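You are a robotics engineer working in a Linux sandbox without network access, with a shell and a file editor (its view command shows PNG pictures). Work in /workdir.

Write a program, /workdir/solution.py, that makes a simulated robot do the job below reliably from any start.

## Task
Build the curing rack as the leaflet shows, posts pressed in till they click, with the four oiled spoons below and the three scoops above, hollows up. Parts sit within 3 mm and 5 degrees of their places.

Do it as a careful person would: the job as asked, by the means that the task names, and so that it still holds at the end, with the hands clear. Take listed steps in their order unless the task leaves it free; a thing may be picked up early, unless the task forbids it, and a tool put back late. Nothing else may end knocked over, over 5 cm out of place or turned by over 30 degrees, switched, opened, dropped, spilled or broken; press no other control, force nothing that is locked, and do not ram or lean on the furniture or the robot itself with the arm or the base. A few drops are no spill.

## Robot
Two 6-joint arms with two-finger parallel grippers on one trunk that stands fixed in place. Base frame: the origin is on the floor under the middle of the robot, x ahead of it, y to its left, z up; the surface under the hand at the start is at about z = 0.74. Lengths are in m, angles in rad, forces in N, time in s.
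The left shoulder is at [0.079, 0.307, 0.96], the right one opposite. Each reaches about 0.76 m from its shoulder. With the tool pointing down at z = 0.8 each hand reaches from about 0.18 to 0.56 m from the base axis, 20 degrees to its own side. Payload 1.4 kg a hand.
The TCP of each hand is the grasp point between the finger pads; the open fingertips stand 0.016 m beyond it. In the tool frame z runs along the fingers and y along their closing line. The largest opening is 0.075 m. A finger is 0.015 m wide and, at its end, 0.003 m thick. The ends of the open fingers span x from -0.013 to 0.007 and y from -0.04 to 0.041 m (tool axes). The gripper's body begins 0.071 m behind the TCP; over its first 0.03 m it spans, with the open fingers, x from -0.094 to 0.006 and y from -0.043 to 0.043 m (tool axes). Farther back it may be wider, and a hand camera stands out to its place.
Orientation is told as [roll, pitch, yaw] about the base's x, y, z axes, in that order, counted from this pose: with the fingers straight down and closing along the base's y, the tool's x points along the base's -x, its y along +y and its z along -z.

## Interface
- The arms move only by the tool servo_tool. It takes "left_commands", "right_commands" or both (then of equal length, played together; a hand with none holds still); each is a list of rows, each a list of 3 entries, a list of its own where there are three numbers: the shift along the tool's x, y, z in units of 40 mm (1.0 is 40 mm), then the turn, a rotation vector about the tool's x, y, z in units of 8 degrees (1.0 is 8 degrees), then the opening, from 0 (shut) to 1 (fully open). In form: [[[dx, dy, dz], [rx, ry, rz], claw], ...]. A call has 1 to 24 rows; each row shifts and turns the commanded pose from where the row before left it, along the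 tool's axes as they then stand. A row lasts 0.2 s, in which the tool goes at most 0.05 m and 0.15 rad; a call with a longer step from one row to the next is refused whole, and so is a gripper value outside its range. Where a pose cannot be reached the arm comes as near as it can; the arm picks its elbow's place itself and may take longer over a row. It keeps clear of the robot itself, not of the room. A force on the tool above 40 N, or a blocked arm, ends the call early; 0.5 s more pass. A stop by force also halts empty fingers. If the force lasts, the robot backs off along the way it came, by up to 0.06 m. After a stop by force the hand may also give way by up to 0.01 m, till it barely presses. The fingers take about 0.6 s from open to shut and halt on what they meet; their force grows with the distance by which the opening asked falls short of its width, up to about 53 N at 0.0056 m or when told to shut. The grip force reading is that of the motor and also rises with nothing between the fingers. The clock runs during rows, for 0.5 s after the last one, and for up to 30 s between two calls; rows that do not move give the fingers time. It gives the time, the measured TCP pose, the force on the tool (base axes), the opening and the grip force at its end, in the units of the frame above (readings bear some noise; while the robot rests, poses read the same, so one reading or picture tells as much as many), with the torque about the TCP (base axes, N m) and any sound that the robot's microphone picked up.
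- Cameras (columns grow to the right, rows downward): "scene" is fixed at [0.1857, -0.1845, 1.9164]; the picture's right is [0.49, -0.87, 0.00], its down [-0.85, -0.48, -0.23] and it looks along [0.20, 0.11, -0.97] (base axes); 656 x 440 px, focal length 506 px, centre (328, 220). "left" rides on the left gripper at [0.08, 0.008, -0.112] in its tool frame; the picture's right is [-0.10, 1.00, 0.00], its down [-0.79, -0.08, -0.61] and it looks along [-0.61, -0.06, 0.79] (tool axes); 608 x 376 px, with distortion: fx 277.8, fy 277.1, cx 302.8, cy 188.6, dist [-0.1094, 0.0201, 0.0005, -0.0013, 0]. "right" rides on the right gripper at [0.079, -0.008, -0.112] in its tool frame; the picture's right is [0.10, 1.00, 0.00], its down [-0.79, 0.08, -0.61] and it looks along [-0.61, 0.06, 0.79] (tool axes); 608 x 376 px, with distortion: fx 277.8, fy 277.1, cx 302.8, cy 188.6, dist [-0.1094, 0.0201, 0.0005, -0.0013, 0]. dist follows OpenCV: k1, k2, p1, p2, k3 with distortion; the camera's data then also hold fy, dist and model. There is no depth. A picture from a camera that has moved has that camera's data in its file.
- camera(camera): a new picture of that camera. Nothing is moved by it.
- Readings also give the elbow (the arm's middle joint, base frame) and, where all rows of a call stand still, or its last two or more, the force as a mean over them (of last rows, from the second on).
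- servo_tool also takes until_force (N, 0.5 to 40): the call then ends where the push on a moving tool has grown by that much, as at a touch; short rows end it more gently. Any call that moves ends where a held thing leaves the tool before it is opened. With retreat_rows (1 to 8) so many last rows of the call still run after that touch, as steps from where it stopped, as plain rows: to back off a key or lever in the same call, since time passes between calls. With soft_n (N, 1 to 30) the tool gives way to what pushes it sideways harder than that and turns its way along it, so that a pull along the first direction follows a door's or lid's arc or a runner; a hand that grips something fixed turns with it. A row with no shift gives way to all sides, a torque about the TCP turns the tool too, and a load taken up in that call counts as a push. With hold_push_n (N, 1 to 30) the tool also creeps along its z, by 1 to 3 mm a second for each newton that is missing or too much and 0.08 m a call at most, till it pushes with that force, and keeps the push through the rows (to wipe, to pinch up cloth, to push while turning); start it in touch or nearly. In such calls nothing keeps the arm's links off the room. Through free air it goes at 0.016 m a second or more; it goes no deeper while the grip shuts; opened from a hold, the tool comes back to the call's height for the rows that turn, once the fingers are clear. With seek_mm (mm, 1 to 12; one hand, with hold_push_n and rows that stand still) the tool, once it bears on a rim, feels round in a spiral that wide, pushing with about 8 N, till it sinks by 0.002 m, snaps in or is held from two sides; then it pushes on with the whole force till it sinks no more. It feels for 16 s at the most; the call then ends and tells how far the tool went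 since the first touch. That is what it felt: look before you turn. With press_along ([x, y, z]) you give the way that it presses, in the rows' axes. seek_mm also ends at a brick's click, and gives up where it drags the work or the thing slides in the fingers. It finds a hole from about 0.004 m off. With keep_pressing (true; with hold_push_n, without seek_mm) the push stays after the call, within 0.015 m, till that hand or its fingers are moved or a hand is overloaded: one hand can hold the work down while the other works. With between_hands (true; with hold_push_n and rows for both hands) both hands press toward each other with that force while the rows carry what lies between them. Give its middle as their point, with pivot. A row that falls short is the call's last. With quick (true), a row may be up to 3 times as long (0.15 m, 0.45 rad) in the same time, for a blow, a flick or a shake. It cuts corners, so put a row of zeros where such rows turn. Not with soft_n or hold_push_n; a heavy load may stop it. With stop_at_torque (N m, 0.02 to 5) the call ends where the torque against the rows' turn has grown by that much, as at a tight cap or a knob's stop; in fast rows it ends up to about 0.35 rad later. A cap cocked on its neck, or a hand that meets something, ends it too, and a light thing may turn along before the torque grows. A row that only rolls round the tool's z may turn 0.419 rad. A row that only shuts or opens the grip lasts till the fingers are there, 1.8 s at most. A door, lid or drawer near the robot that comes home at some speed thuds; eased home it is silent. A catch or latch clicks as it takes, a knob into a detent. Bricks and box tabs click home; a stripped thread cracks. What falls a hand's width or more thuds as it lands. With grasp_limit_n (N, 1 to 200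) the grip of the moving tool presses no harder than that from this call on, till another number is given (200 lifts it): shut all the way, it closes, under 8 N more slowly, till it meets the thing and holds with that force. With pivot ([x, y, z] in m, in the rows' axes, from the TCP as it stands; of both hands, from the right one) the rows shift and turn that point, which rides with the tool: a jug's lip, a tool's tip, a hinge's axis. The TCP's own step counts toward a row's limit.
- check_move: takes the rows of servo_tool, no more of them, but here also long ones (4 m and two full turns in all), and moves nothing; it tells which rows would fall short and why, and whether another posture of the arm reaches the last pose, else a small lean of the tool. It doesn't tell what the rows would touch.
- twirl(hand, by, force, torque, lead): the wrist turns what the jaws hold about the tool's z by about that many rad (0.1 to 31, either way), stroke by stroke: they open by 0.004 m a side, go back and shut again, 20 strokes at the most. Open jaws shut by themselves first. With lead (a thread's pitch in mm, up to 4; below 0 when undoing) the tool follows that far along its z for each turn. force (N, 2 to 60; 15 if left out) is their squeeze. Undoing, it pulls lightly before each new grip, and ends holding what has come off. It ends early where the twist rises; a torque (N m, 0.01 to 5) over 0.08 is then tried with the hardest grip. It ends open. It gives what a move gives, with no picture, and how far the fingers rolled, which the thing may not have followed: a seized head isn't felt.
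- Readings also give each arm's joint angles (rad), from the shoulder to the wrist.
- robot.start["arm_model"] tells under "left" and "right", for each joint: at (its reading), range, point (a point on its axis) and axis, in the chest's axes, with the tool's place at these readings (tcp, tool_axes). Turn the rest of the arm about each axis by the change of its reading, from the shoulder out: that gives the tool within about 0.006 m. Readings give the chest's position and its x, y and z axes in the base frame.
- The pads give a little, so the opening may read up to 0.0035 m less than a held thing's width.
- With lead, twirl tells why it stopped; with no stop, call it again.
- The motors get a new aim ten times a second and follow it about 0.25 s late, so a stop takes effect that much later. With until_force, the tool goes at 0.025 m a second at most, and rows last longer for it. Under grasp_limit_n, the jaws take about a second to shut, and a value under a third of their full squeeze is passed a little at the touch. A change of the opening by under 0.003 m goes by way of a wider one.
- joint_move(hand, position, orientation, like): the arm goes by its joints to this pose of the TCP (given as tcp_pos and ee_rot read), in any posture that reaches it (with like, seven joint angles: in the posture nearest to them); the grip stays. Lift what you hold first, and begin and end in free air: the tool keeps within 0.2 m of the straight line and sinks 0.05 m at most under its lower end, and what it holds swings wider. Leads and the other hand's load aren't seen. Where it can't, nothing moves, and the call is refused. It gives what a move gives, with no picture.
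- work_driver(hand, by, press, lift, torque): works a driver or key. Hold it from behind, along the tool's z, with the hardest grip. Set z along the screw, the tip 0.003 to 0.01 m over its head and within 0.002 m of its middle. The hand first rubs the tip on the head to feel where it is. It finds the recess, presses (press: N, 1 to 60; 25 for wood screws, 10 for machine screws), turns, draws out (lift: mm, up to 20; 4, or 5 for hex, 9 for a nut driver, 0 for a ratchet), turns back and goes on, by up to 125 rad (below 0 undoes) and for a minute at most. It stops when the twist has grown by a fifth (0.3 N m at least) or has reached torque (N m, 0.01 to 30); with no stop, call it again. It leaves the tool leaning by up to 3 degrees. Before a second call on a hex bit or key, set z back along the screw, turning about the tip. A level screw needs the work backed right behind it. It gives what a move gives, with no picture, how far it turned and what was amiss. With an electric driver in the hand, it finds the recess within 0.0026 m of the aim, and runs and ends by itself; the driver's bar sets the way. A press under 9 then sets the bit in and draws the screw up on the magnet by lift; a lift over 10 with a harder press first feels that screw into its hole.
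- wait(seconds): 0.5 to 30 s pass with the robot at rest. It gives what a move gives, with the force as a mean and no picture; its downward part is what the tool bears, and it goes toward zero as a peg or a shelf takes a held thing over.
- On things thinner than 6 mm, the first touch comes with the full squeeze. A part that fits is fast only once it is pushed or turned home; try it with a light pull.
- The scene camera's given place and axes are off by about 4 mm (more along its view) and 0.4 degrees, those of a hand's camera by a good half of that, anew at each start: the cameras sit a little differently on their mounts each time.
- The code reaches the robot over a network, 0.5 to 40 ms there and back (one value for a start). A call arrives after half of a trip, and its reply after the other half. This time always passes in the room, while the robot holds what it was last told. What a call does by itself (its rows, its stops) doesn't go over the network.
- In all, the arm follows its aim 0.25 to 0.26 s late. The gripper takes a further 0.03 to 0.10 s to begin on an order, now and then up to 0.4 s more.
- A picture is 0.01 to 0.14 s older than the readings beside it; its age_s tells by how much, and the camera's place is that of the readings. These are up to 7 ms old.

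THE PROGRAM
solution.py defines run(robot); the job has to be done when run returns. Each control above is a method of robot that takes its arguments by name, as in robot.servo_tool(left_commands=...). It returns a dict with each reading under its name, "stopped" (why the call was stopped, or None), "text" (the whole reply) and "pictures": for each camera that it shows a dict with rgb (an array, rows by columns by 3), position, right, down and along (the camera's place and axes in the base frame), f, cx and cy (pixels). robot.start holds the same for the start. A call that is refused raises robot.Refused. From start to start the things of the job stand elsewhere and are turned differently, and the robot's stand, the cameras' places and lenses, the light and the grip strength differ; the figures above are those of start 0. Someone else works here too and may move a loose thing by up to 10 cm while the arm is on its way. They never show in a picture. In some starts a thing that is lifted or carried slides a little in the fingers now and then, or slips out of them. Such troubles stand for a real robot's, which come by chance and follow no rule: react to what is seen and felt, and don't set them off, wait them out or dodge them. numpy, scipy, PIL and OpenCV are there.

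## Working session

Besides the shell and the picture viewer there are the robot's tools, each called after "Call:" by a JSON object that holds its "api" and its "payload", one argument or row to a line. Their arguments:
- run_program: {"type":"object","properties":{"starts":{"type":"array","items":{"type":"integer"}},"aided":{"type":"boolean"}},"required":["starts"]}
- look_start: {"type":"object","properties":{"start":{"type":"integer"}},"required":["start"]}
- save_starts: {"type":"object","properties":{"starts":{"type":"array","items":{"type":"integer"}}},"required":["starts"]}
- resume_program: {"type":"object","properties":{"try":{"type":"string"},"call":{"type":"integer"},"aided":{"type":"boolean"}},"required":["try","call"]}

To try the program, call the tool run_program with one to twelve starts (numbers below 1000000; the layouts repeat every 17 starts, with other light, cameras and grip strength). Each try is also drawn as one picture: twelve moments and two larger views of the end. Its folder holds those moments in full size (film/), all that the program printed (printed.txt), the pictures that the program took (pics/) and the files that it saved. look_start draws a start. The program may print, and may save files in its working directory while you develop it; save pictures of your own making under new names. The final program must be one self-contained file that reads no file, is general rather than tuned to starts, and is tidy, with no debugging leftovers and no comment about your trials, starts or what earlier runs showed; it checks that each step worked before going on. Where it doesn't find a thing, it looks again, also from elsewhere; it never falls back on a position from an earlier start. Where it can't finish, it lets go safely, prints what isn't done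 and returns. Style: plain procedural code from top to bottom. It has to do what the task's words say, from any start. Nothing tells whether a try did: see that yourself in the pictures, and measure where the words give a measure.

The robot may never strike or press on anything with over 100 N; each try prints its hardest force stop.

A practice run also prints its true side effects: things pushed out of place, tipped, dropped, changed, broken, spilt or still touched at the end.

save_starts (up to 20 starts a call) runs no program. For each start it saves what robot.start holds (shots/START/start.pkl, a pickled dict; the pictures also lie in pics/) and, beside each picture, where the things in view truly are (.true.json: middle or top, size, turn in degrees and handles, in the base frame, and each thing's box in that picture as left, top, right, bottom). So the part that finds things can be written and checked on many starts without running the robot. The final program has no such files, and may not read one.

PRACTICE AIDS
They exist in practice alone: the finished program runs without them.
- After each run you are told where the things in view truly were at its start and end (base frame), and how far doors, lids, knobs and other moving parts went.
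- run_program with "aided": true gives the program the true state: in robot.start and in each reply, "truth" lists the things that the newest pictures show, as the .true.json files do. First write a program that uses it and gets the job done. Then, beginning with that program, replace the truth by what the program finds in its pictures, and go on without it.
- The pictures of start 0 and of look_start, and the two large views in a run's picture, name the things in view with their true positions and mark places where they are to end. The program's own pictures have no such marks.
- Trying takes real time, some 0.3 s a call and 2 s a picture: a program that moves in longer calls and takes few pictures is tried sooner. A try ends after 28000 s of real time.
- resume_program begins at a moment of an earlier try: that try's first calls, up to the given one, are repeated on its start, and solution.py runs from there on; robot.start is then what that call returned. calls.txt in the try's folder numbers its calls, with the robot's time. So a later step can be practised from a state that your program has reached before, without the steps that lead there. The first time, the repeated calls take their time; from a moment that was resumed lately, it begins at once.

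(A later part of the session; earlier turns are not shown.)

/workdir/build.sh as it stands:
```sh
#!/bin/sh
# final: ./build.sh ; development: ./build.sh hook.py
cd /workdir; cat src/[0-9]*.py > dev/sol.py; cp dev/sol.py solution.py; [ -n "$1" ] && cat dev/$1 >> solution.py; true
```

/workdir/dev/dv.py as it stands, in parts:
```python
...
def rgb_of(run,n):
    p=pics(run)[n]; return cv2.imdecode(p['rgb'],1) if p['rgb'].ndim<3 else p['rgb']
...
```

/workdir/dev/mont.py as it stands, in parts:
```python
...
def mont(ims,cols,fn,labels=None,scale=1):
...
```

```bash
cd /workdir; cat src/70_watch.py src/80_handle.py src/90_run.py; cat dev/hook.py dev/dv.py dev/sfit.py dev/lk.py
```

```text
# ---------------------------------------------------------------- keeping track

DRIFT_SIGMA = np.array([0.1, 0.1, 0.05, 0.03 * DEG, 0.03 * DEG, 0.05 * DEG])
NUDGE_SIGMA = np.array([5, 5, 0.2, 0.1 * DEG, 0.1 * DEG, 4 * DEG])
TUMBLE_SIGMA = np.array([4, 4, 3, 6 * DEG, 6 * DEG, 5 * DEG])
GRIP_SIGMA = np.array([1.5, 0.4, 1.5, 1 * DEG, 2.5 * DEG, 1 * DEG])
SLIP_SIGMA = np.array([5, 0.4, 5, 2 * DEG, 9 * DEG, 2 * DEG])


def allow_for_a_move(state, thing):
    """Loosens a thing in the ways in which it can have moved."""
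    if "hand" in (thing["parent"] or {}):
        loosen(state, thing, SLIP_SIGMA, thing["parent"]["pose"])
    else:
        flat = thing["parent"] is None and thing["kind"] not in ("spoon", "scoop")
        middle = apply(world_pose(thing), SHAPES[thing["kind"]]["inside"]).mean(0)
        loosen(state, thing, NUDGE_SIGMA if flat else TUMBLE_SIGMA, shift(*middle))


def look(state, hand, focus=()):
    """Takes a picture and brings the estimate in line with it.

    A thing that fits badly, or is in focus, is also tried as having moved. One that is gone is forgotten.
    """
    tool, view = state["tools"][hand], photograph(state, hand)
    camera = world_pose(tool["camera"])
    shown = []
    for thing, pose in stage(state, view):
        if thing["slot"] is not None and thing["kind"] != "leaflet":
            points = apply(inverse(camera) @ pose, SHAPES[thing["kind"]]["points"])
            size = (in_picture(view, project(view, points), 3) / length(points) * (length(points) < 520)).sum()
            if size > 0.05:
                shown.append((is_among(thing, focus), -size, len(shown), thing))
    for finger in tool["fingers"] * (tool["opening"] > 55):
        fit = measure(state, finger, view)
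        if fit and fit["support"] > 0.45:
            accept(state, fit)
    doubtful = []
    for in_focus, _, _, thing in sorted(shown):
        loosen(state, thing, DRIFT_SIGMA)
        fit = None if in_focus else measure(state, thing, view)
        if fit and fit["support"] > 0.6 and fit["surprise"] < 20:
            accept(state, fit)
        elif in_focus or fit and fit["shown"] > 60:
            doubtful.append(thing)
    for thing in doubtful:
        if is_among(thing, state["things"]):
            reconsider(state, thing, view)
    return view


def reconsider(state, thing, view):
    """Decides whether a thing has stayed, has moved a little or is gone."""
    stayed, covariance = measure(state, thing, view), state["covariance"].copy()
    allow_for_a_move(state, thing)
    moved = measure(state, thing, view)
    supports = [fit["support"] if fit else 0 for fit in (stayed, moved)]
    if supports[1] > max(0.55, supports[0] + 0.1) and moved["shown"] > 60:
        accept(state, moved)
        ground(state, thing)
    else:
        state["covariance"] = covariance
        if supports[0] > 0.45:
            accept(state, stayed)
    like, unlike = presence(state, thing, view)
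    if unlike > max(15, like) and max(supports) < 0.55 and "hand" not in (thing["parent"] or {}):
        forget(state, thing)


def forget(state, thing):
    state["lost"].append(world_pose(thing)[:3, 3])
    remove_thing(state, thing)


# ---------------------------------------------------------------- handling parts

def squared(kind, pose, pinch):
    """The pose in the tool that a thing takes as the fingers shut on it at pinch (in its own axes)."""
    if kind in ("post", "spacer"):
        pose = pose @ turn(2, np.arctan2(-pose[1, 0], pose[1, 1]))
    across = pose[:3, 1] * np.sign(pose[1, 1])
    axis = np.cross(across, [0, 1, 0])
    point = apply(pose, pinch[None])[0]
    turned = motion(np.r_[0, 0, 0, unit(axis) * np.arcsin(min(length(axis), 1))])
    return shift(point[0], 0, point[2]) @ turned @ shift(*-point) @ pose


def holds(state, hand):
    """Whether the hand still has its load; if not, the load counts as lost."""
    tool = state["tools"][hand]
    if tool["held"] and tool["opening"] < 3:
        forget(state, tool["held"])
        tool["held"] = None
    return tool["held"] is not None


def rise(state, hand, least, free=True):
    """Goes straight up by at least so much, and on till the hand and its load are clear."""
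    tool = state["tools"][hand]
    start = tool["pose"]
    column = straight(tool, start, shift(z=130) @ start)
    heights = joint_frames(true_base(tool), column)[-1][:, 2, 3] - start[2, 3]
    clear = (heights >= least) & (margins(state, tool, column) > 9)
    height = heights[clear.argmax()] if clear.any() else heights[-1]
    if not free:
        slide(state, hand, shift(z=3) @ start, 8, False)
    return slide(state, hand, shift(z=height) @ start, 12, free)


def pick(state, choice):
    """Picks a thing up. Tells whether the hand holds it."""
    hand, thing = choice["hand"], choice["thing"]
    tool, kind, planned = state["tools"][hand], thing["kind"], world_pose(thing)

    def grasp(height):
        return shift(z=height) @ world_pose(thing) @ choice["grip"]

    def still_there():
        look(state, hand, [thing])
        return is_among(thing, state["things"]) and length(grasp(0)[:3, 3] - (planned @ choice["grip"])[:3, 3]) < 6

    top = apply(planned, SHAPES[kind]["corners"])[:, 2].max()
    height = min(top + 30 - grasp(0)[2, 3], 60)
    if not travel(state, hand, grasp(height), choice["opening"]) or not still_there():
        return False
    slide(state, hand, grasp(height - 5))
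    slide(state, hand, grasp(0), until_force=12)
    if not still_there():
        rise(state, hand, height, False)
        return False
    error = grasp(0)[:3, 3] - tool["pose"][:3, 3]
    if length(error) > 5:
        rise(state, hand, height, False)
        return False
    if length(error) > 1.5:
        slide(state, hand, grasp(0), 5)
    set_claw(state, hand, 0)
    if not -5 < tool["opening"] - choice["width"] < 5 or tool["opening"] < 3:
        set_claw(state, hand, choice["opening"])
        allow_for_a_move(state, thing)
        rise(state, hand, height, False)
        return False
    pose = squared(kind, inverse(tool["pose"]) @ world_pose(thing), choice["pinch"])
    set_pose(state, thing, tool["pose"] @ pose, tool, GRIP_SIGMA, tool["pose"])
    tool["held"] = thing
    rise(state, hand, 30, False)
    if holds(state, hand):
        look(state, hand, [thing])
    return holds(state, hand)


def press(state, hand):
    """Pushes the post in the hand down with growing force. Tells whether it clicked."""
    tool = state["tools"][hand]
    angles, foot = true_angles(tool), world_pose(tool["held"])[:3, 3]
    frames = joint_frames(true_base(tool), angles)
    levers = np.array([np.cross(f[:3, axis], foot - f[:3, 3])[2] for f, axis in zip(frames, JOINT_AXES)])
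    for force in (5, 10, 15, 20, 25, 30, 35, 40, 45):
        reply = drive(state, hand, [angles - force * levers / STIFFNESS], 10, False)
        if "click" in reply["text"] or reply["stopped"]:
            break
    if not reply["stopped"]:
        drive(state, hand, [angles], 10, False)
    tool["aim"] = tool["pose"]
    return "click" in reply["text"]


def put(state, hand, goal, spin):
    """Sets the thing in the hand down at a goal and lets go. Tells whether it got there."""
    tool = state["tools"][hand]
    thing, entry = tool["held"], goal["entry"]

    def target(height):
        return shift(z=height) @ goal_pose(goal) @ spin @ inverse(thing["pose"])

    def above():
        return world_pose(thing)[2, 3] - goal_pose(goal)[2, 3]

    if not travel(state, hand, target(entry + 16)):
        return False
    for attempt in range(4):
        for height in (entry + 10, entry + 5):
            if not holds(state, hand):
                return False
            look(state, hand, [thing, state["board"]])
            slide(state, hand, target(height), 8)
        depth = max(entry - 8, 0)
        slide(state, hand, target(depth), 4)
        if above() < depth + 3.5:
            break
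        slide(state, hand, target(entry + 14), 8, False)
    else:
        return False
    slide(state, hand, target(POST_TRAVEL if thing["kind"] == "post" else 0), 8, False, until_force=12)
    if goal.get("press"):
        thing["clicked"] = press(state, hand)
    set_claw(state, hand, tool["opening"] + 9)
    tool["held"] = None
    set_pose(state, thing, goal_pose(goal) @ spin, goal["parent"], np.repeat([1.5, 1.5 * DEG], 3))
    if goal["parent"]:
        loosen(state, state["board"], NUDGE_SIGMA / 4)
    rise(state, hand, 35, False)
    look(state, hand, [thing])
    return is_among(thing, state["things"])


# ---------------------------------------------------------------- the job

SURVEY = {
    "left": [(440, 40, 190, 60, -20), (440, 40, 230, -30, 15), (480, 160, 230, -120, -20),
             (400, 460, 230, -30, 0), (240, 460, 230, -30, -20), (360, 460, 280, 30, 15),
             (440, 400, 280, 60, 15), (400, 340, 280, 120, -20)],
    "right": [(360, 40, 230, -60, -20), (480, -260, 190, 90, -20), (400, -260, 280, 120, -20),
              (280, -380, 280, 30, 15), (280, -320, 230, 0, -10), (480, -320, 280, 0, 15),
              (400, -380, 280, -60, 15), (400, -380, 280, -120, -20)]}


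def survey(state):
    """Pictures of the whole table, taken from high above it."""
    views = []
    for hand in SIDE:
        drive(state, hand, [reach_for(state["tools"][hand], PARK[hand])[0]], 45)
    for hand, places in SURVEY.items():
        for pose in [aim(*place) for place in places] + [PARK[hand]]:
            drive(state, hand, [reach_for(state["tools"][hand], pose)[0]], 45)
            if pose is not PARK[hand]:
                views.append(photograph(state, hand))
    return views


def deliver(state, hand, goal):
    """Takes the thing in the hand to its goal, or to a stopover if this grip won't do."""
    thing = state["tools"][hand]["held"]
    grip = inverse(thing["pose"])[None]
    costs = put_costs(state, hand, thing, goal, grip, 4)[0]
    if costs.min() > REGRIP_COST + 8:
        cost, _, _, spot = plan_stopover(state, thing, goal, [(hand, grip, np.zeros(1))])
        if cost + REGRIP_COST < costs.min():
            goal, costs = spot, put_costs(state, hand, thing, spot, grip, 4)[0]
    if costs.min() < np.inf and put(state, hand, goal, GRIPS[thing["kind"]]["spins"][costs.argmin()]):
        thing["placed"] = goal.get("final", False)
    return thing.get("placed", False)


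def build(state):
    for goals in job_steps(state["board"]):
        for i, goal in enumerate(goals):
            for attempt in range(5):
                things = [t for t in things_of(state, goal["kind"]) if not t.get("placed")]
                choice = plan_fetch(state, things, goals[i:]) if things else None
                if choice is None:
                    break
                if pick(state, choice):
                    if deliver(state, choice["hand"], goal):
                        break
                    if holds(state, choice["hand"]):
                        return


def run(robot):
    state = new_state(robot)
    views = survey(state)
    take_stock(state, views)
    map_obstacles(state, views)
    take_readings(state, state["reply"])
    build(state)
    for hand in SIDE:
        travel(state, hand, PARK[hand])


# ---- development only
import pickle as _pk, time as _tm, sys as _sys, os as _os, traceback as _tb
np.set_printoptions(precision=1, suppress=True, linewidth=200)
_N = dict(calls=0, looks=0, f=None, t=0)
def _say(*a): print(f"[{_N['calls']} {_N['t']:.0f}s]", *a, file=_N['f'], flush=True)
class _Rec:
    def __init__(s, r):
        s.r = r; s.start = r.start; s.Refused = r.Refused; s.f = open('log.pkl', 'wb'); s.put('start', {}, r.start)
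    def put(s, name, kw, rep):
        rep = dict(rep); rep.pop('text', None) if name == 'camera' else None
        rep['pictures'] = {c: dict(p, rgb=cv2.imencode('.png', p['rgb'], [cv2.IMWRITE_PNG_COMPRESSION, 1])[1]) for c, p in rep.get('pictures', {}).items()}
        _pk.dump((name, kw, rep), s.f); s.f.flush()
    def __getattr__(s, name):
        def f(**kw):
            rep = getattr(s.r, name)(**kw); s.put(name, kw, rep); _N['calls'] += 1; _N['t'] = rep.get('time', _N['t'])
            if rep.get('stopped'): _say('   STOPPED', rep['stopped'])
            for l in rep.get('text', '').split('\n'):
                if any(w in l.lower() for w in ('sound', 'click', 'heard', 'thud', 'short')): _say('   TEXT', l[:200])
            return rep
        return f
def _dump(state, fn, *more):
    _pk.dump((dict(state, robot=None, reply={k: v for k, v in state['reply'].items() if k != 'pictures'}, **({} if fn.startswith('ck') else dict(field=None, table=None, heights=None))),) + more, open(fn, 'wb'))
def _tw(P): t = twist_of(P); return np.r_[t[:3], t[3:] / DEG]
def _wrap(name):
    def deco(g):
        f = globals()[name]; globals()[name] = lambda *a, **k: g(f, *a, **k)
    return deco
@_wrap('look')
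def _(f, state, hand, focus=()):
    before = [(t, t['pose']) for t in focus]; tp = state['tools'][hand]['pose']; _N['looks'] += 1
    _dump(state, f"lk/{_N['calls'] + 1}.pkl", hand, list(focus))
    v = f(state, hand, focus)
    _say('  look', hand, 'tool', _tw(inverse(tp) @ state['tools'][hand]['pose']), *[f"{t['kind']} {_tw(inverse(p) @ t['pose'])}" for t, p in before])
    im = cv2.resize(v['rgb'].clip(0, 255).astype('u1')[:, :, ::-1], None, fx=1.5, fy=1.5, interpolation=cv2.INTER_CUBIC)
    sc = stage(state, v); cam = world_pose(state['tools'][hand]['camera'])
    for i in range(len(sc)):
        e = outline(sc, i, v, cam, 120)
        if e is not None:
            pl, w = edge_peaks(v, e, 3)
            for p, k in zip(e['pixels'], (w * np.exp(-.5 * (pl / .8) ** 2)).max(1)):
                cv2.circle(im, tuple(int(x) for x in np.round(((p + .5) * 1.5 - .5) * 8)), 6, (255, 80, 0) if k > .4 else (0, 0, 255), -1, cv2.LINE_AA, 3)
    cv2.imwrite(f"lk/{_N['calls']}.jpg", im)
    return v
@_wrap('forget')
def _(f, state, thing): _say('  FORGET', thing['kind'], world_pose(thing)[:3, 3]); return f(state, thing)
@_wrap('slide')
def _(f, state, hand, pose, *a, **k):
    r = f(state, hand, pose, *a, **k); T = state['tools'][hand]
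    _say('    slide', pose[:3, 3], 'err', T['pose'][:3, 3] - pose[:3, 3], _tw(inverse(pose) @ T['pose'])[3:], 'F', np.array(r[hand + '_wrist_force'])); return r
@_wrap('travel')
def _(f, state, hand, pose, *a):
    r = f(state, hand, pose, *a); _say('  travel', hand, pose[:3, 3], r, 'err', state['tools'][hand]['pose'][:3, 3] - pose[:3, 3]); return r
@_wrap('set_claw')
def _(f, state, hand, opening, **k):
    r = f(state, hand, opening, **k); _say('    claw', round(opening, 1), '->', round(state['tools'][hand]['opening'], 1)); return r
@_wrap('plan_fetch')
def _(f, state, things, goals):
    _dump(state, f"ck{_N['calls']}.pkl"); r = f(state, things, goals)
    if r is None: _say('PLAN NONE', goals[0]['kind'])
    else:
        P = world_pose(r['thing']) @ r['grip']
        _say('PLAN', goals[0]['kind'], goals[0]['pose'][:3, 3], r['hand'], 'at', P[:3, 3], f"tilt {np.arccos(-P[2, 2]) / DEG:.0f} pinch {r['pinch']} w {r['width']:.1f} cost {r['cost']:.1f}", 'direct' * r['direct'], 'skewed' * r['skewed'])
    return r
@_wrap('press')
def _(f, state, hand):
    d = globals()['drive']; T = state['tools'][hand]; p0 = world_pose(T['held'])
    def dd(*a, **k):
        r = d(*a, **k); _say('    press', _tw(inverse(p0) @ world_pose(T['held'])), 'F', np.array(r[hand + '_wrist_force'])); return r
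    globals()['drive'] = dd
    try: return f(state, hand)
    finally: globals()['drive'] = d
for _n in ('pick', 'put'):
    @_wrap(_n)
    def _(f, *a, _n=_n):
        r = f(*a); _say(' ' + _n, r); return r
_run = run
def run(robot):
    cv2.setNumThreads(1); _os.makedirs('lk', exist_ok=True); _N['f'] = open('trace.txt', 'w')
    try: _run(_Rec(robot))
    except Exception: _say(_tb.format_exc()); print(_tb.format_exc()[-600:])
    print('cpu', round(_tm.process_time()), 'calls', _N['calls'], 'looks', _N['looks'])
import os; os.environ['OMP_NUM_THREADS']='1'; os.environ['OPENBLAS_NUM_THREADS']='1'
import pickle,numpy as np,cv2,time,types,sys
import sol; from sol import *
from mont import mont
np.set_printoptions(precision=2,suppress=True,linewidth=200)
NAMES={'drip board':'board','oiled spoon':'spoon','oiled scoop':'scoop','rack post':'post'}
def true_pose(t):
    k=NAMES.get(t['name'],t['name']); c=np.array(t['centre'])*1000
    return k,shift(c[0],c[1],c[2]-740)@turn(2,t['yaw']*DEG)@shift(0,0,-t['size'][2]*500)
def draw(state,view,things=None,scale=2,fits=()):
    im=cv2.resize(view['rgb'].clip(0,255).astype('u1')[:,:,::-1],None,fx=scale,fy=scale,interpolation=cv2.INTER_CUBIC)
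    sc=stage(state,view); cam=view['pose'] if 'pose' in view and things=='fixed' else world_pose(state['tools'][view['hand']]['camera'])
    for i,(t,_) in enumerate(sc):
        e=outline(sc,i,view,cam,200)
        if e is None: continue
        pl,w=edge_peaks(view,e,3); s=(w*np.exp(-.5*(pl/.8)**2)).max(1)
        for p,k in zip(e['pixels'],s):
            cv2.circle(im,tuple(int(x) for x in np.round(((p+.5)*scale-.5)*8)),6,(255,80,0) if k>.4 else (0,0,255),-1,cv2.LINE_AA,3)
    return im
def old(name):
    L=pickle.load(open(f'/workdir/runs/{name}/log.pkl','rb')); C=[l for l in L if l['tag']=='cal']
    st=dict(C[0]['read']); f={h:[l for l in C if l['cam']==h][0] for h in SIDE}
    st['pictures']={h:f[h]['pic'] for h in SIDE}
    for h in SIDE:
        for k in('_tcp_pos','_ee_rot'): st[h+k]=f[h]['read'][h+k]
    T={}
    for l in L:
        for t in l['truth']: T[(t['name'],tuple(t['centre']))]=t
    return L,C,new_state(types.SimpleNamespace(start=st)),list(T.values())
import json,glob
def readlog(run):
    f=open(f'/workdir/runs/{run}/log.pkl','rb')
    while True:
        try: n,kw,r=pickle.load(f)
        except Exception: return
        yield n,kw,r
def unpack(r):
    for p in r.get('pictures',{}).values():
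        if p['rgb'].ndim<3: p['rgb']=cv2.imdecode(p['rgb'],1)
    return r
def truth_of(run):
    T={}
    for f in glob.glob(f"/workdir/shots/{int(run.split('start')[1])%17}/pics/*.true.json"):
        for t in json.load(open(f))['things']: T[(t['name'],tuple(t['centre']))]=t
    return list(T.values())
def survey_views(run,n=16):
    V=[]
    for name,kw,r in readlog(run):
        unpack(r)
        if name=='start': state=new_state(types.SimpleNamespace(start=r))
        elif name=='camera':
            V.append(new_view(state,kw['camera'],r['pictures'][kw['camera']]))
            if len(V)==n: break
        else: take_readings(state,r)
    return state,V
def centre(t): s=SHAPES[t['kind']]; return apply(world_pose(t),((s['low']+s['high'])/2)[None])[0]
def yaw_of(P): return np.arctan2(P[1,0],P[0,0])/DEG
def tilt_of(P): return np.arccos(np.clip(P[2,2],-1,1))/DEG
def compare(state,T):
    b=[t for t in T if t['name']=='drip board'][0]; B=true_pose(b)[1]; E=state['board']['pose']
    if B[1,0]>0: B=B@turn(2,np.pi)
    A=shift(*B[:3,3]-E[:3,3]); out=[]; pairs=[]
    for t in T:
        k,P=true_pose(t); c=np.array(t['centre'])*1000-[0,0,740]; cand=things_of(state,k)
        if not cand: out.append('MISSING '+k); continue
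        m=min(cand,key=lambda x:length(apply(A,centre(x)[None])[0]-c))
        if length(apply(A,centre(m)[None])[0]-c)>25: out.append('MISSING '+k)
        else: pairs.append((k,t,m,c))
    a=np.array([centre(m)[:2] for _,_,m,_ in pairs]); c=np.array([c[:2] for *_,c in pairs]); am,cm=a.mean(0),c.mean(0); th=np.angle(((c-cm)@[1,1j]*np.conj((a-am)@[1,1j])).sum())
    A=shift(*cm)@turn(2,th)@shift(*-am); errs=[]
    for k,t,m,c in pairs:
        e=apply(A,centre(m)[None])[0]-c; P=A@world_pose(m); per=360 if k in('spoon','scoop') else 180; dy=(yaw_of(P)-t['yaw']+per/2)%per-per/2 if k not in('spacer','post') else 0; dt=tilt_of(P)-t['tilt']; errs.append(length(e))
        if length(e)>2.5 or abs(dy)>2 or abs(dt)>5: out.append(f"{k}{e.round(1)} dyaw {dy:.1f} tilt {tilt_of(P):.0f}/{t['tilt']}")
    return f'rms {np.sqrt(np.mean(np.square(errs))):.1f} gauge {cm-am} {th/DEG:.2f} '+'; '.join(out)
def topdown(state,V,z=16):
    P=map_points(z); acc=np.zeros(MAP_SHAPE+(3,)); W=np.zeros(MAP_SHAPE)
    for v in V:
        _,w=look_up(state,v,labels_of(state,v),P); cam=world_pose(recall(state,v)); w=w**2
        acc+=w[...,None]*sample(v['rgb'],project(v,apply(inverse(cam),P)))*np.array([95,110,100])/plain_colour(v['table']); W+=w
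    im=(acc/(W[...,None]+1e-30)).clip(0,255).astype('u1')[:,:,::-1].copy()
    if 'heights' in state:
        H=cv2.resize(state['heights'],MAP_SHAPE[::-1],interpolation=cv2.INTER_NEAREST); col=cv2.applyColorMap((H*.9).clip(0,255).astype('u1'),cv2.COLORMAP_JET); im[H>0]=im[H>0]//2+col[H>0]//2
        cv2.drawContours(im,cv2.findContours(cv2.resize((state['table']>0).astype('u1'),MAP_SHAPE[::-1]),0,1)[0],-1,(255,255,0))
    for t in state['things']:
        if t['slot'] is not None: cv2.drawContours(im,cv2.findContours(footprint(t['kind'],world_pose(t),MAP_CORNER,MAP_SHAPE),1,1)[0],-1,(255,0,255))
    return im[::-1,::-1].copy()
_P={}
def pics(run):
    if run not in _P: _P[run]={i:r['pictures'][kw['camera']] for i,(n,kw,r) in enumerate(readlog(run)) if n=='camera'}
    return _P[run]
def rgb_of(run,n):
    p=pics(run)[n]; return cv2.imdecode(p['rgb'],1) if p['rgb'].ndim<3 else p['rgb']
def lookstate(run,n):
    state,hand,focus=pickle.load(open(f'/workdir/runs/{run}/lk/{n}.pkl','rb')); pic=dict(pics(run)[n],rgb=rgb_of(run,n))
    state['robot']=types.SimpleNamespace(camera=lambda camera:dict(pictures={camera:pic})); return state,hand,focus
def zoom(rgb,x,y,w,h,s,gamma=1):
    im=cv2.resize(np.ascontiguousarray(rgb[max(0,y-h//2):y+h//2,max(0,x-w//2):x+w//2,::-1]).astype('u1'),None,fx=s,fy=s,interpolation=cv2.INTER_CUBIC); return (255*(im/255.)**gamma).astype('u1')
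from dv import *
RUNS=['005_start1','005_start18','005_start3','005_start10']
def load(name,key='views'):
    D=pickle.load(open(f'p_{name}.pkl','rb'))
    for v in D[key]: v['rgb']=cv2.GaussianBlur(v['rgb'].astype('f4'),(0,0),.6)
    return D
def verts(s): return np.vstack([s['corners']]+[oval(*h,32) for h in s['holes']])
def interp(s,e):
    V=verts(s); P=e['points']; i=((s['points'][None]-P[:,None])**2).sum(-1).argmin(1); t=s['tangents'][i]
    d=V[None]-P[:,None]; a=(d*t[:,None]).sum(-1); off=length(d-a[...,None]*t[:,None]); a=np.where(off<1e-5,a,np.nan)
    up=np.where(a>0,a,np.inf); dn=np.where(a<0,-a,np.inf); iu,idn=up.argmin(1),dn.argmin(1); u,w=up.min(1),dn.min(1)
    return iu,idn,w/(u+w)
def dverts(make,x):
    V=verts(make(x)); return np.array([(verts(make(x+1e-3*e))-V)/1e-3 for e in np.eye(len(x))]).transpose(1,2,0)
def shape_rows(s,dV,e):
    iu,idn,w=interp(s,e); D=dV[iu]*w[:,None,None]+dV[idn]*(1-w)[:,None,None]
    return np.einsum('nk,nkp->np',e['rows'][:,:3],D)
def em(J,pl,w,prec,mean,sigmas):
    x=np.zeros(J.shape[1])
    for s in sigmas:
        l=w*np.exp(-.5*((pl-(J@x)[:,None])/s)**2); tot=l.sum(1)+.1; tr=l.sum(1)/tot
        x=np.linalg.solve((J*tr[:,None]).T@J/s**2+prec,J.T@((l*pl).sum(1)/tot)/s**2+prec@mean)
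    return x,l.max(1).mean()
def gripper(v):
    tool=v['pose']@inverse(v['mount']); o=v['opening']/2
    return [(dict(kind='finger+'),tool@shift(0,o,0)),(dict(kind='finger-'),tool@shift(0,-o,0)),(dict(kind='palm'),tool)]
def fit_shape(kind,make,x0,sig,obs,P0,psig,reaches,fn=None,vs=(.6,.6,.6,.25*DEG,.25*DEG,.25*DEG)):
    x=x0.copy(); n=len(x); P=[p.copy() for p in P0]; N=n+6*len(P); U=np.zeros((len(obs),6)); vp=np.diag(1/np.array(vs)**2)*8
    for it,reach in enumerate(reaches):
        SHAPES[kind]=make(x); dV=dverts(make,x); ims=[]; H=np.zeros((N,N)); g=np.zeros(N); S=[]
        for i,(c,v,others) in enumerate(obs):
            e=outline([(dict(kind=kind),P[c]@motion(U[i]))]+others,0,v,v['pose'],200)
            if e is None: continue
            pl,w=edge_peaks(v,e,reach); A=e['rows']; u,s=em(A,pl,w,vp,-U[i],np.geomspace(reach/2,max(.7,reach/5),5)); S.append(s); sg=max(.7,reach/5)
            l=w*np.exp(-.5*((pl-(A@u)[:,None])/sg)**2); tot=l.sum(1)+.1; tr=l.sum(1)/tot/sg**2; y=(l*pl).sum(1)/tot/sg**2+tr*(A@U[i])
            j=np.c_[shape_rows(SHAPES[kind],dV,e),A]; idx=np.r_[np.arange(n),n+6*c+np.arange(6)]
            B=(j*tr[:,None]).T@A; K=B@np.linalg.inv((A*tr[:,None]).T@A+vp)
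            H[np.ix_(idx,idx)]+=(j*tr[:,None]).T@j-K@B.T; g[idx]+=j.T@y-K@(A.T@y); U[i]+=u
            if fn and it==len(reaches)-1 and len(pl)>40:
                lo,hi=e['pixels'].min(0),e['pixels'].max(0); s=420/((hi-lo)*[1,1.4]).max(); o=(lo+hi)/2-np.array([225,165])/s
                im=cv2.warpAffine(v['rgb'].astype('u1')[:,:,::-1],np.array([[1/s,0,o[0]],[0,1/s,o[1]]]),(450,330),flags=cv2.INTER_CUBIC|cv2.WARP_INVERSE_MAP)
                for p,k in zip(e['pixels'],(w*np.exp(-.5*(pl/.8)**2)).max(1)): cv2.circle(im,tuple(int(x) for x in np.round((p-o)*s*8)),10,(255,80,0) if k>.4 else (0,0,255),-1,cv2.LINE_AA,3)
                ims.append((s,im))
        prec=1/np.r_[sig,np.tile(psig,len(P))]**2*15
        d=np.linalg.solve(H+np.diag(prec),g+prec*np.r_[x0-x,np.ravel([twist_of(inverse(m)@q) for m,q in zip(P,P0)])])
        x+=d[:n]; P=[m@motion(d[n+6*c:n+6*c+6]) for c,m in enumerate(P)]
    print(kind,len(obs),'support',np.mean(S))
    if fn: ims.sort(key=lambda a:a[0]); mont([a[1] for a in ims[:32:4]],4,fn)
    return x,P
import sys,cv2; from mont import mont
run=sys.argv[1]; ns=sys.argv[2:]
ims=[cv2.imread(f'../runs/{run}/lk/{n}.jpg') for n in ns]
mont(ims,2 if len(ns)<5 else 3,'../v/a.png',ns,1 if len(ns)<5 else .66)
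```

```bash
cd /workdir; ./build.sh hook.py; ls runs/008_start1/lk | grep jpg | sort -n | tr '\n' ' '; echo; head -c 9000 runs/008_start1/trace.txt; cat dev/mont.py
```

```text
39.jpg 42.jpg 46.jpg 50.jpg 52.jpg 68.jpg 71.jpg 74.jpg 79.jpg 83.jpg 85.jpg 89.jpg 91.jpg 108.jpg 111.jpg 114.jpg 119.jpg 122.jpg 124.jpg 128.jpg 130.jpg 147.jpg 150.jpg 153.jpg 157.jpg 160.jpg 162.jpg 179.jpg 182.jpg 185.jpg 189.jpg 192.jpg 194.jpg 201.jpg 204.jpg 207.jpg 212.jpg 215.jpg 217.jpg 224.jpg 229.jpg 232.jpg 239.jpg 242.jpg 249.jpg 252.jpg 259.jpg 262.jpg 269.jpg 272.jpg 279.jpg 282.jpg 289.jpg 292.jpg 299.jpg 302.jpg 309.jpg 312.jpg 320.jpg 323.jpg 331.jpg 334.jpg 342.jpg 345.jpg 352.jpg 355.jpg 363.jpg 366.jpg 373.jpg 376.jpg 383.jpg 386.jpg 393.jpg 396.jpg 404.jpg 407.jpg 415.jpg 418.jpg 425.jpg 428.jpg 435.jpg 438.jpg 442.jpg 445.jpg 447.jpg 454.jpg 457.jpg 460.jpg 464.jpg 467.jpg 469.jpg 476.jpg 481.jpg 484.jpg 489.jpg 492.jpg 494.jpg 501.jpg 504.jpg 507.jpg 512.jpg 515.jpg 517.jpg 521.jpg 523.jpg 527.jpg 529.jpg 533.jpg 535.jpg 
[36 61s] PLAN post [-122.   39.    4.] right at [ 408.9 -418.7   84.6] tilt 40 pinch [ 0.  0. 76.] w 12.0 cost 7.9 direct 
[38 94s]   travel right [ 408.9 -418.7  133.9] True err [-0.3  0.1 -2.4]
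[39 94s]   look right tool [ 0.7  1.2 -0.1 -0.2  0.   0.2] post [-0.  -0.9  0.3 -0.6  0.   0. ]
[40 96s]     slide [ 409.  -418.9  129.1] err [1.6 1.  1.6] [-0.5 -0.3 -0.1] F [ 0.1 -0.3  3.1]
[41 98s]     slide [ 409.  -418.9   84.9] err [-0.2 -0.5  0. ] [ 0.1  0.  -0.2] F [-0.2  0.1  4.1]
[42 98s]   look right tool [-0.5 -0.3 -0.   0.  -0.1  0.2] post [-0. -0. -0.  0.  0.  0.]
[43 100s]     claw 0 -> 10.8
[44 101s]     slide [ 409.1 -419.3   88.2] err [ 0.8 -0.6 -0. ] [ 0.2 -0.5  0.1] F [ 3.9 -1.2 -3.7]
[45 103s]     slide [ 409.1 -419.3  119.4] err [ 1.4 -1.4  0.5] [ 0.3 -0.5 -0.1] F [-0.5  0.6 -3.9]
[46 103s]   look right tool [ 0.6 -0.1  0.2  0.1  0.1  0.1] post [0. 0. 0. 0. 0. 0.]
[46 103s]  pick True
[49 111s]   travel right [491.8 138.1 115.1] True err [-0.1  0.9  0.9]
[50 111s]   look right tool [-1.2  1.3 -0.   0.1 -0.1 -0.2] post [0. 0. 0. 0. 0. 0.] board [ 0.1  0.1 -0.   0.  -0.  -0. ]
[51 113s]     slide [491.9 138.  109.1] err [-3.4 -3.6 -4.8] [-0.8  1.   0.5] F [6.1 4.4 1.1]
[52 113s]   look right tool [ 0.5  0.6  0.5 -0.   0.1  0. ] post [0. 0. 0. 0. 0. 0.] board [ 0.1  0.1 -0.   0.  -0.  -0. ]
[53 115s]     slide [491.9 137.9 104. ] err [-0.6  0.6 -0.2] [-0.2 -0.1  0.1] F [-3.9 -3.2 -0.8]
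[54 117s]     slide [491.9 137.9  91. ] err [ 0.4 -0.7  0.6] [-0.2 -0.1  0.1] F [-6.7 -4.6  3.2]
[55 118s]     slide [491.9 137.9  88. ] err [ 0.2 -0.5  1.7] [-0.2 -0.1  0.1] F [4.  2.9 6. ]
[56 119s]     press [-1.9 -0.4 -2.5  0.1  0.5 -0.1] F [-10.5  -7.1   5.4]
[57 121s]     press [-4.2  0.8 -4.7  0.3  0.8 -0. ] F [ 0.2  2.2 11. ]
[58 122s]    TEXT heard: snap
[58 122s]     press [ -6.    0.9 -10.7   0.4   1.2  -0.1] F [-3.3  0.1 10.3]
[59 124s]     press [ -8.4   2.1 -13.3   0.4   1.6  -0. ] F [ 3.6  4.5 15.1]
[60 125s]     press [-10.7   2.4 -15.4   0.4   1.9   0. ] F [ 5.1  7.7 18.5]
[61 127s]     press [-12.9   2.9 -16.8   0.5   2.7   0.2] F [ 6.   7.7 21.9]
[62 128s]     press [-19.5   4.2 -23.5   0.7   4.    0.1] F [-3.1  1.7 22. ]
[63 130s]     press [-25.5   5.  -24.9   0.6   5.2  -0.2] F [ 8.4  8.9 28.1]
[64 131s]    STOPPED stopped in row 4 (right hand): the arm was blocked; the commanded pose is now the measured one
[64 131s]     press [-15.5   1.3 -10.5  -0.1   3.2  -0.3] F [ 3.   1.6 15.4]
[65 132s]     claw 19.8 -> 19.5
[66 134s]     slide [483.4 123.2  70.8] err [ -5.4  -5.9 -13.3] [-0.7  1.8  0.7] F [-11.5  -9.8   0. ]
[67 136s]     slide [483.4 123.2 129.4] err [ -3.3  -3.8 -17.5] [-1.   2.3  0.8] F [-3.9 -3.6 -2.5]
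[68 136s]   look right tool [ 0.7 -0.4  0.2 -0.   0.   0.1] post [-0.  0.  0.  0.  0.  0.]
[68 136s]  put True
[68 136s] PLAN post [-122.  -39.    4.] right at [ 360.6 -422.    85.5] tilt 30 pinch [ 0.  0. 76.] w 12.0 cost 3.7 direct 
[70 144s]   travel right [ 360.6 -422.   134.3] True err [-1.5 -1.5  1.2]
[71 144s]   look right tool [ 0.  -0.6 -0.3  0.1 -0.   0.2] post [ 0.  0. -0.  0. -0.  0.]
[72 145s]     slide [ 361.5 -423.1  129.3] err [ 0.3 -0.5  0.3] [-0.   0.1 -0.1] F [-2.1  0.2  3.2]
[73 148s]     slide [ 361.5 -423.1   85.5] err [-0.8 -0.1 -1.5] [ 0.  -0.3  0. ] F [-0.1 -0.8  3.2]
[74 148s]   look right tool [ 0.   0.1 -0.  -0.   0.   0. ] post [ 0. -0.  0. -0. -0.  0.]
[75 149s]     slide [ 362.1 -423.4   85.4] err [ 2.6 -0.2 -0.2] [ 0.1 -0.5  0. ] F [-5.5  1.4  1. ]
[76 150s]     claw 0 -> 10.7
[77 151s]     slide [ 364.5 -423.8   88.3] err [ 1.  -0.7 -0.5] [ 0.1 -0.5  0.1] F [ 0.1 -0.2 -5.1]
[78 153s]     slide [ 364.5 -423.8  119.5] err [2.5 0.8 0.6] [-0.  -0.7 -0.1] F [-0.3 -1.4 -3.1]
[79 153s]   look right tool [ 0.5 -0.2  0.2  0.1  0.1  0.1] post [0. 0. 0. 0. 0. 0.]
[79 153s]  pick True
[82 161s]   travel right [414.8 141.8 115. ] True err [-2.2 -3.1 -6.5]
[83 161s]   look right tool [ 0.7 -1.5  0.5  0.3  0.1  0.1] post [-1.9  0.1  2.  -0.   1.6 -0.1] board [ 0.1 -0.1  0.   0.   0.   0.1]
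[84 163s]     slide [414.5 141.3 107.1] err [-1.7 -0.5 -1.1] [-0.3  0.5  0.1] F [8.8 9.3 0.2]
[85 163s]   look right tool [-0.1  0.5  0.1 -0.1  0.  -0. ] post [-0.1  0.2 -0.2  0.1  0.4 -0. ] board [ 0.1 -0.1  0.   0.   0.   0. ]
[86 165s]     slide [414.3 140.8 102.3] err [-1.1  0.2  0.1] [ 0.  -0.3 -0.1] F [ 8.5  9.  -1.5]
[87 167s]     slide [414.3 140.8  89.3] err [2.1 2.  6.2] [ 0.3 -1.  -0.2] F [-5.1 -4.5  1.7]
[88 169s]     slide [414.3 140.8 111.3] err [3.2 2.4 3.6] [ 0.3 -1.1 -0.2] F [ 0.8  0.7 -3.7]
[89 169s]   look right tool [-0.4  2.1  0.5 -0.2  0.  -0.1] post [ 0.3 -0.  -0.2 -0.   0.  -0.1] board [ 0.1  0.   0.   0.  -0.  -0. ]
[90 171s]     slide [414.2 140.5 107.5] err [-2.1  0.   1.6] [-0.2  0.   0. ] F [ 5.7  6.9 -0.8]
[91 171s]   look right tool [-0.6 -0.2 -0.3  0.1 -0.1 -0. ] post [ 0.  -0.1 -0.1 -0.1  0.1 -0.1] board [-0.  0.  0.  0. -0.  0.]
[92 173s]     slide [414.2 140.3 102.6] err [-1.5 -1.6  2.2] [0.  0.3 0.1] F [-2.3 -1.8  1.4]
[93 175s]     slide [414.2 140.3  89.6] err [ 0.2 -0.3  1.6] [0.  0.  0.1] F [-1.4 -0.8  5.3]
[94 176s]     slide [414.2 140.3  86.6] err [ 0.2 -0.   2.1] [0.  0.  0.1] F [-6.6 -7.   6.8]
[95 177s]     press [-1.6 -0.8 -1.8  0.   0.2 -0. ] F [-3.6 -2.9  7. ]
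[96 179s]     press [-3.1 -0.1 -3.3  0.1  0.7  0. ] F [ 1.4  2.3 11.4]
[97 180s]    TEXT heard: snap
[97 180s]     press [-5.3  1.2 -8.4  0.2  1.1  0.1] F [ 1.2  3.  11.6]
[98 181s]     press [ -7.3   0.7 -10.3   0.3   1.6   0.1] F [ 1.8  3.  17.2]
[99 182s]     press [-10.4   1.5 -12.4   0.4   2.    0.1] F [ 3.8  6.6 17.5]
[100 183s]     press [-12.3   2.4 -14.    0.4   2.4   0.1] F [ 5.5  6.7 23.4]
[101 184s]     press [-19.    2.8 -19.3   0.5   3.6   0.2] F [ 0.7  3.1 23. ]
[102 186s]     press [-24.    3.7 -21.1   0.6   4.9   0.1] F [-1.2  0.  27.6]
[103 187s]     press [-35.2   3.9 -23.2   0.6   7.   -0.4] F [-2.3 -0.9 31.8]
[104 191s]     press [-12.4  -0.6  -3.6   0.    2.4  -0.3] F [ -9.7 -10.   -2.2]
[105 192s]     claw 19.6 -> 19.2
[106 194s]     slide [416.7 141.4  92.7] err [ 1.7  0.9 -0.5] [ 0.2 -0.4 -0.1] F [-3.2 -2.8 -1.3]
[107 196s]     slide [416.7 141.4 130.7] err [ 1.   0.6 -3.4] [-0.  -0.2 -0.2] F [ 0.2  0.7 -4.2]
[108 196s]   look right tool [0.4 0.1 0.4 0.  0.1 0.1] post [-0.4 -0.6 -0.1 -1.4 -1.   0.2]
[108 196s]  put True
[108 196s] PLAN post [122.  39.   4.] right at [ 466.4 -424.5   86. ] tilt 11 pinch [ 0.  0. 76.] w 12.0 cost 0.1 direct 
[110 202s]   travel right [ 466.4 -424.5  134.6] True err [-2.4  0.8 -0.7]
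[111 202s]   look right tool [ 0.6 -0.4  0.2 -0.1  0.1  0.1] post [-1.1  1.2  1.2 -0.5 -0.8  3. ]
[112 204s]     slide [ 464.  -422.2  130.8] err [-2.   1.1 -0.4] [0.1 0.6 0.7] F [ 8.7 -2.7  0.1]
[113 206s]     slide [ 464.  -422.2   87.2] err [ 1.4 -0.5  2.3] [ 0.1 -0.3 -0.2] F [-1.2  0.4  1.8]
[114 206s]   look right tool [-0.6 -0.6 -0.2  0.1 -0.1  0.2] post [ 0.   0.5 -0.2  0.1  0.2  1.6]
[115 208s]     slide [ 464.1 -421.8   87.2] err [-0.7 -0.9 -1.3] [ 0.2  0.  -0.1] F [-1.6  0.5  2. ]
[116 210s]     claw 0 -> 10.1
[117 210s]     slide [ 464.3 -421.7   88.3] err [ 1.  -1.2 -0.8] [ 0.1 -0.  -0.3] F [-4.8  1.   0.8]
[118 212s]     slide [ 464.3 -421.7  119.5] err [-0.7 -0.2 -3.3] [ 0.1  0.1 -0.4] F [ 0.2 -1.3 -3.3]
[119 212s]   look right tool [ 0.7  0.6  0.8 -0.   0.2 -0.1] post [ 0.3 -0.6  0.7 -0.6  0.4 -0.1]
[119 212s]  pick True
[121 217s]   travel right [ 487.9 -104.6  112.9] True err [ 0.2 -0.1  0.5]
[122 217s]   look right tool [-0.5  0.6 -0.2 -0.  -0.1 -0.1] post [ 0.6  0.  -1.1 -0.   0.2 -0.2] board [-0.   0.1  0.   0.   0.  -0. ]
[123 219s]     slide [ 487.3 -105.1  108. ] err [-2.1 -0.4 -2.6] [0.  0.5 0.2] F [ 9.9  4.9 -0.3]
[124 219s]   look right tool [ 0.6  0.3  0.8  0.1  0.2 -0.1] post [ 0.4  0.  -0.6  0.   0.2 -0.3] board [ 0.   0.1  0.   0.  -0.   0. ]
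[125 221s]     slide [ 486.8 -105.4  103.7] err [-1.4 -0.3 -1.6] [0.1 0.3 0.4] F [ 9.5  5.3 -0.9]
[126 223s]     slide [ 486.8 -105.4   90.7] err [-0.3 -1.7  4.2] [-0.   0.4  0.1] F [-6.4 -2.2  4.8]
[127 225s]     slide [ 486.8 -105.4  112.7] err [-0.3 -1.  -0.4] [-0.1  0.2 -0. ] F [ 1.1  1.6 -4.1]
[128 225s]   look right tool [-0.1 -0.2  0.3 -0.  -0.   0.2] post [ 0.1 -0.  -0.6 -0.1  0.4 -0.2] board [ 0.1  0.   0.   0.  -0.   0. ]
[129 226s]     slide [ 486.3 -105.8  109.3] err [-0.5 -0.9  0.3] [-0.2  0.1  0.1] F [ 7.   2.5 -1. ]
[130 226s]   look right tool [ 0.  -0.1 -0.1  0.   0.  -0. ] post [ 0.2 -0.  -0.3 -0.   0.1 -0.2] board [ 0. -0.  0.  0. -0. -0.]
[131 228s]     slide [ 485.9 -106.   104.7] err [0.9 0.4 2.1] [-0.  -0.2 -0. ] F [1.6 0.5 1.6]
[132 230s]     slide [ 485.9 -106.    91.7] err [-1.9  0.1  2.9] [-0.1  0.3 -0.2] F [-9.1 -4.   5.5]
[133 231s]    STOPPED stopped in row 2 (right hand): the force on the tool changed by as much as was asked; the commanded pose now lies on the row's line, as far along as the tool got
[133 231s]     slide [ 485.9 -106.    88.7] err [-1.9 -0.2  6.9] [-0.   0.2 -0.1] F [-1.2 -0.6  2.7]
[134 232s]     press [-0.5  0.4 -0.9 -0.   0.1  0.1] F [-1.3 -1.6  7import numpy as np,cv2
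def mont(ims,cols,fn,labels=None,scale=1):
    out=[]
    for i,im in enumerate(ims):
        im=np.ascontiguousarray(im)
        if scale!=1: im=cv2.resize(im,None,fx=scale,fy=scale,interpolation=cv2.INTER_CUBIC if scale>1 else cv2.INTER_AREA)
        else: im=im.copy()
        if labels is not None: cv2.putText(im,str(labels[i]),(3,16),0,0.55,(0,255,255),2)
        out.append(im)
    h=max(o.shape[0] for o in out); w=max(o.shape[1] for o in out)
    out=[np.pad(o,((0,h-o.shape[0]),(0,w-o.shape[1]),(0,0))) for o in out]
    while len(out)%cols: out.append(out[0]*0)
    cv2.imwrite(fn,np.vstack([np.hstack(out[i:i+cols]) for i in range(0,len(out),cols)]))
```

```bash
cd /workdir/dev; cat > t.py <<'E'
from dv import *
run='008_start1'
ns=[52,85,124,162,447,469,494,517]
mont([rgb_of(run,n)[:,:,::-1] for n in ns],2,'../v/a.png',ns,1.3)
E
python3 t.py; grep -n -E "PLAN|put |pick " ../runs/008_start1/trace.txt | cut -c1-170 | awk 'NR<22 || /spacer/ || NR>55'
```

```text
1:[36 61s] PLAN post [-122.   39.    4.] right at [ 408.9 -418.7   84.6] tilt 40 pinch [ 0.  0. 76.] w 12.0 cost 7.9 direct 
11:[46 103s]  pick True
34:[68 136s]  put True
35:[68 136s] PLAN post [-122.  -39.    4.] right at [ 360.6 -422.    85.5] tilt 30 pinch [ 0.  0. 76.] w 12.0 cost 3.7 direct 
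46:[79 153s]  pick True
75:[108 196s]  put True
76:[108 196s] PLAN post [122.  39.   4.] right at [ 466.4 -424.5   86. ] tilt 11 pinch [ 0.  0. 76.] w 12.0 cost 0.1 direct 
87:[119 212s]  pick True
116:[147 246s]  put True
117:[147 246s] PLAN post [122. -39.   4.] right at [ 315.6 -425.    85.8] tilt 11 pinch [ 0.  0. 76.] w 12.0 cost 0.1 direct 
127:[157 260s]  pick True
150:[179 288s]  put True
151:[179 288s] PLAN spoon bowl comb [ 0. 39. 18.] right at [ 315.3 -180.6   18.8] tilt 20 pinch [-40.   0.   9.] w 22.0 cost 2.4 direct 
161:[189 300s]  pick True
173:[201 322s]  put True
174:[201 322s] PLAN spoon handle comb [  0. -39.  18.] right at [ 459.6 -328.    18.3] tilt 10 pinch [0. 0. 9.] w 22.0 cost 0.3 direct 
185:[212 338s]  pick True
198:[224 356s]  put True
199:[224 356s] PLAN spoon [ 75.  -17.5  32. ] left at [313.4 300.7  30. ] tilt 2 pinch [-1.  0.  6.] w 11.8 cost 3.3  
210:[236 376s]  pick False
211:[236 376s] PLAN spoon [ 75.  -17.5  32. ] left at [307.5 479.7  27.1] tilt 4 pinch [11.  0.  6.] w 10.9 cost 3.7  
415:[422 604s]  pick False
416:[422 604s] PLAN spoon [-75.  -17.5  32. ] left at [306.6 372.2  33.7] tilt 19 pinch [5. 0. 6.] w 10.7 cost 1.9 direct 
426:[432 616s]  pick False
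427:[432 616s] PLAN spacer [-122.   39.   40.] left at [312.    6.3  18.2] tilt 0 pinch [ 0.  0. 14.] w 24.0 cost 0.5 direct 
437:[442 630s]  pick True
449:[454 648s]  put True
450:[454 648s] PLAN spacer [-122.  -39.   40.] left at [306.6  66.8  18.2] tilt 0 pinch [ 0.  0. 14.] w 24.0 cost 0.3 direct 
460:[464 662s]  pick True
472:[476 679s]  put True
473:[476 679s] PLAN spacer [122.  39.  40.] right at [252.  138.9  19.1] tilt 10 pinch [ 0.  0. 14.] w 24.0 cost 0.6 direct 
485:[489 700s]  pick True
498:[501 719s]  put False
499:[501 719s] PLAN spacer [122.  39.  40.] right at [284.5 -65.4  19. ] tilt 10 pinch [ 0.  0. 14.] w 24.0 cost 0.7 direct 
510:[512 733s]  pick True
536:[538 766s]  put False
```

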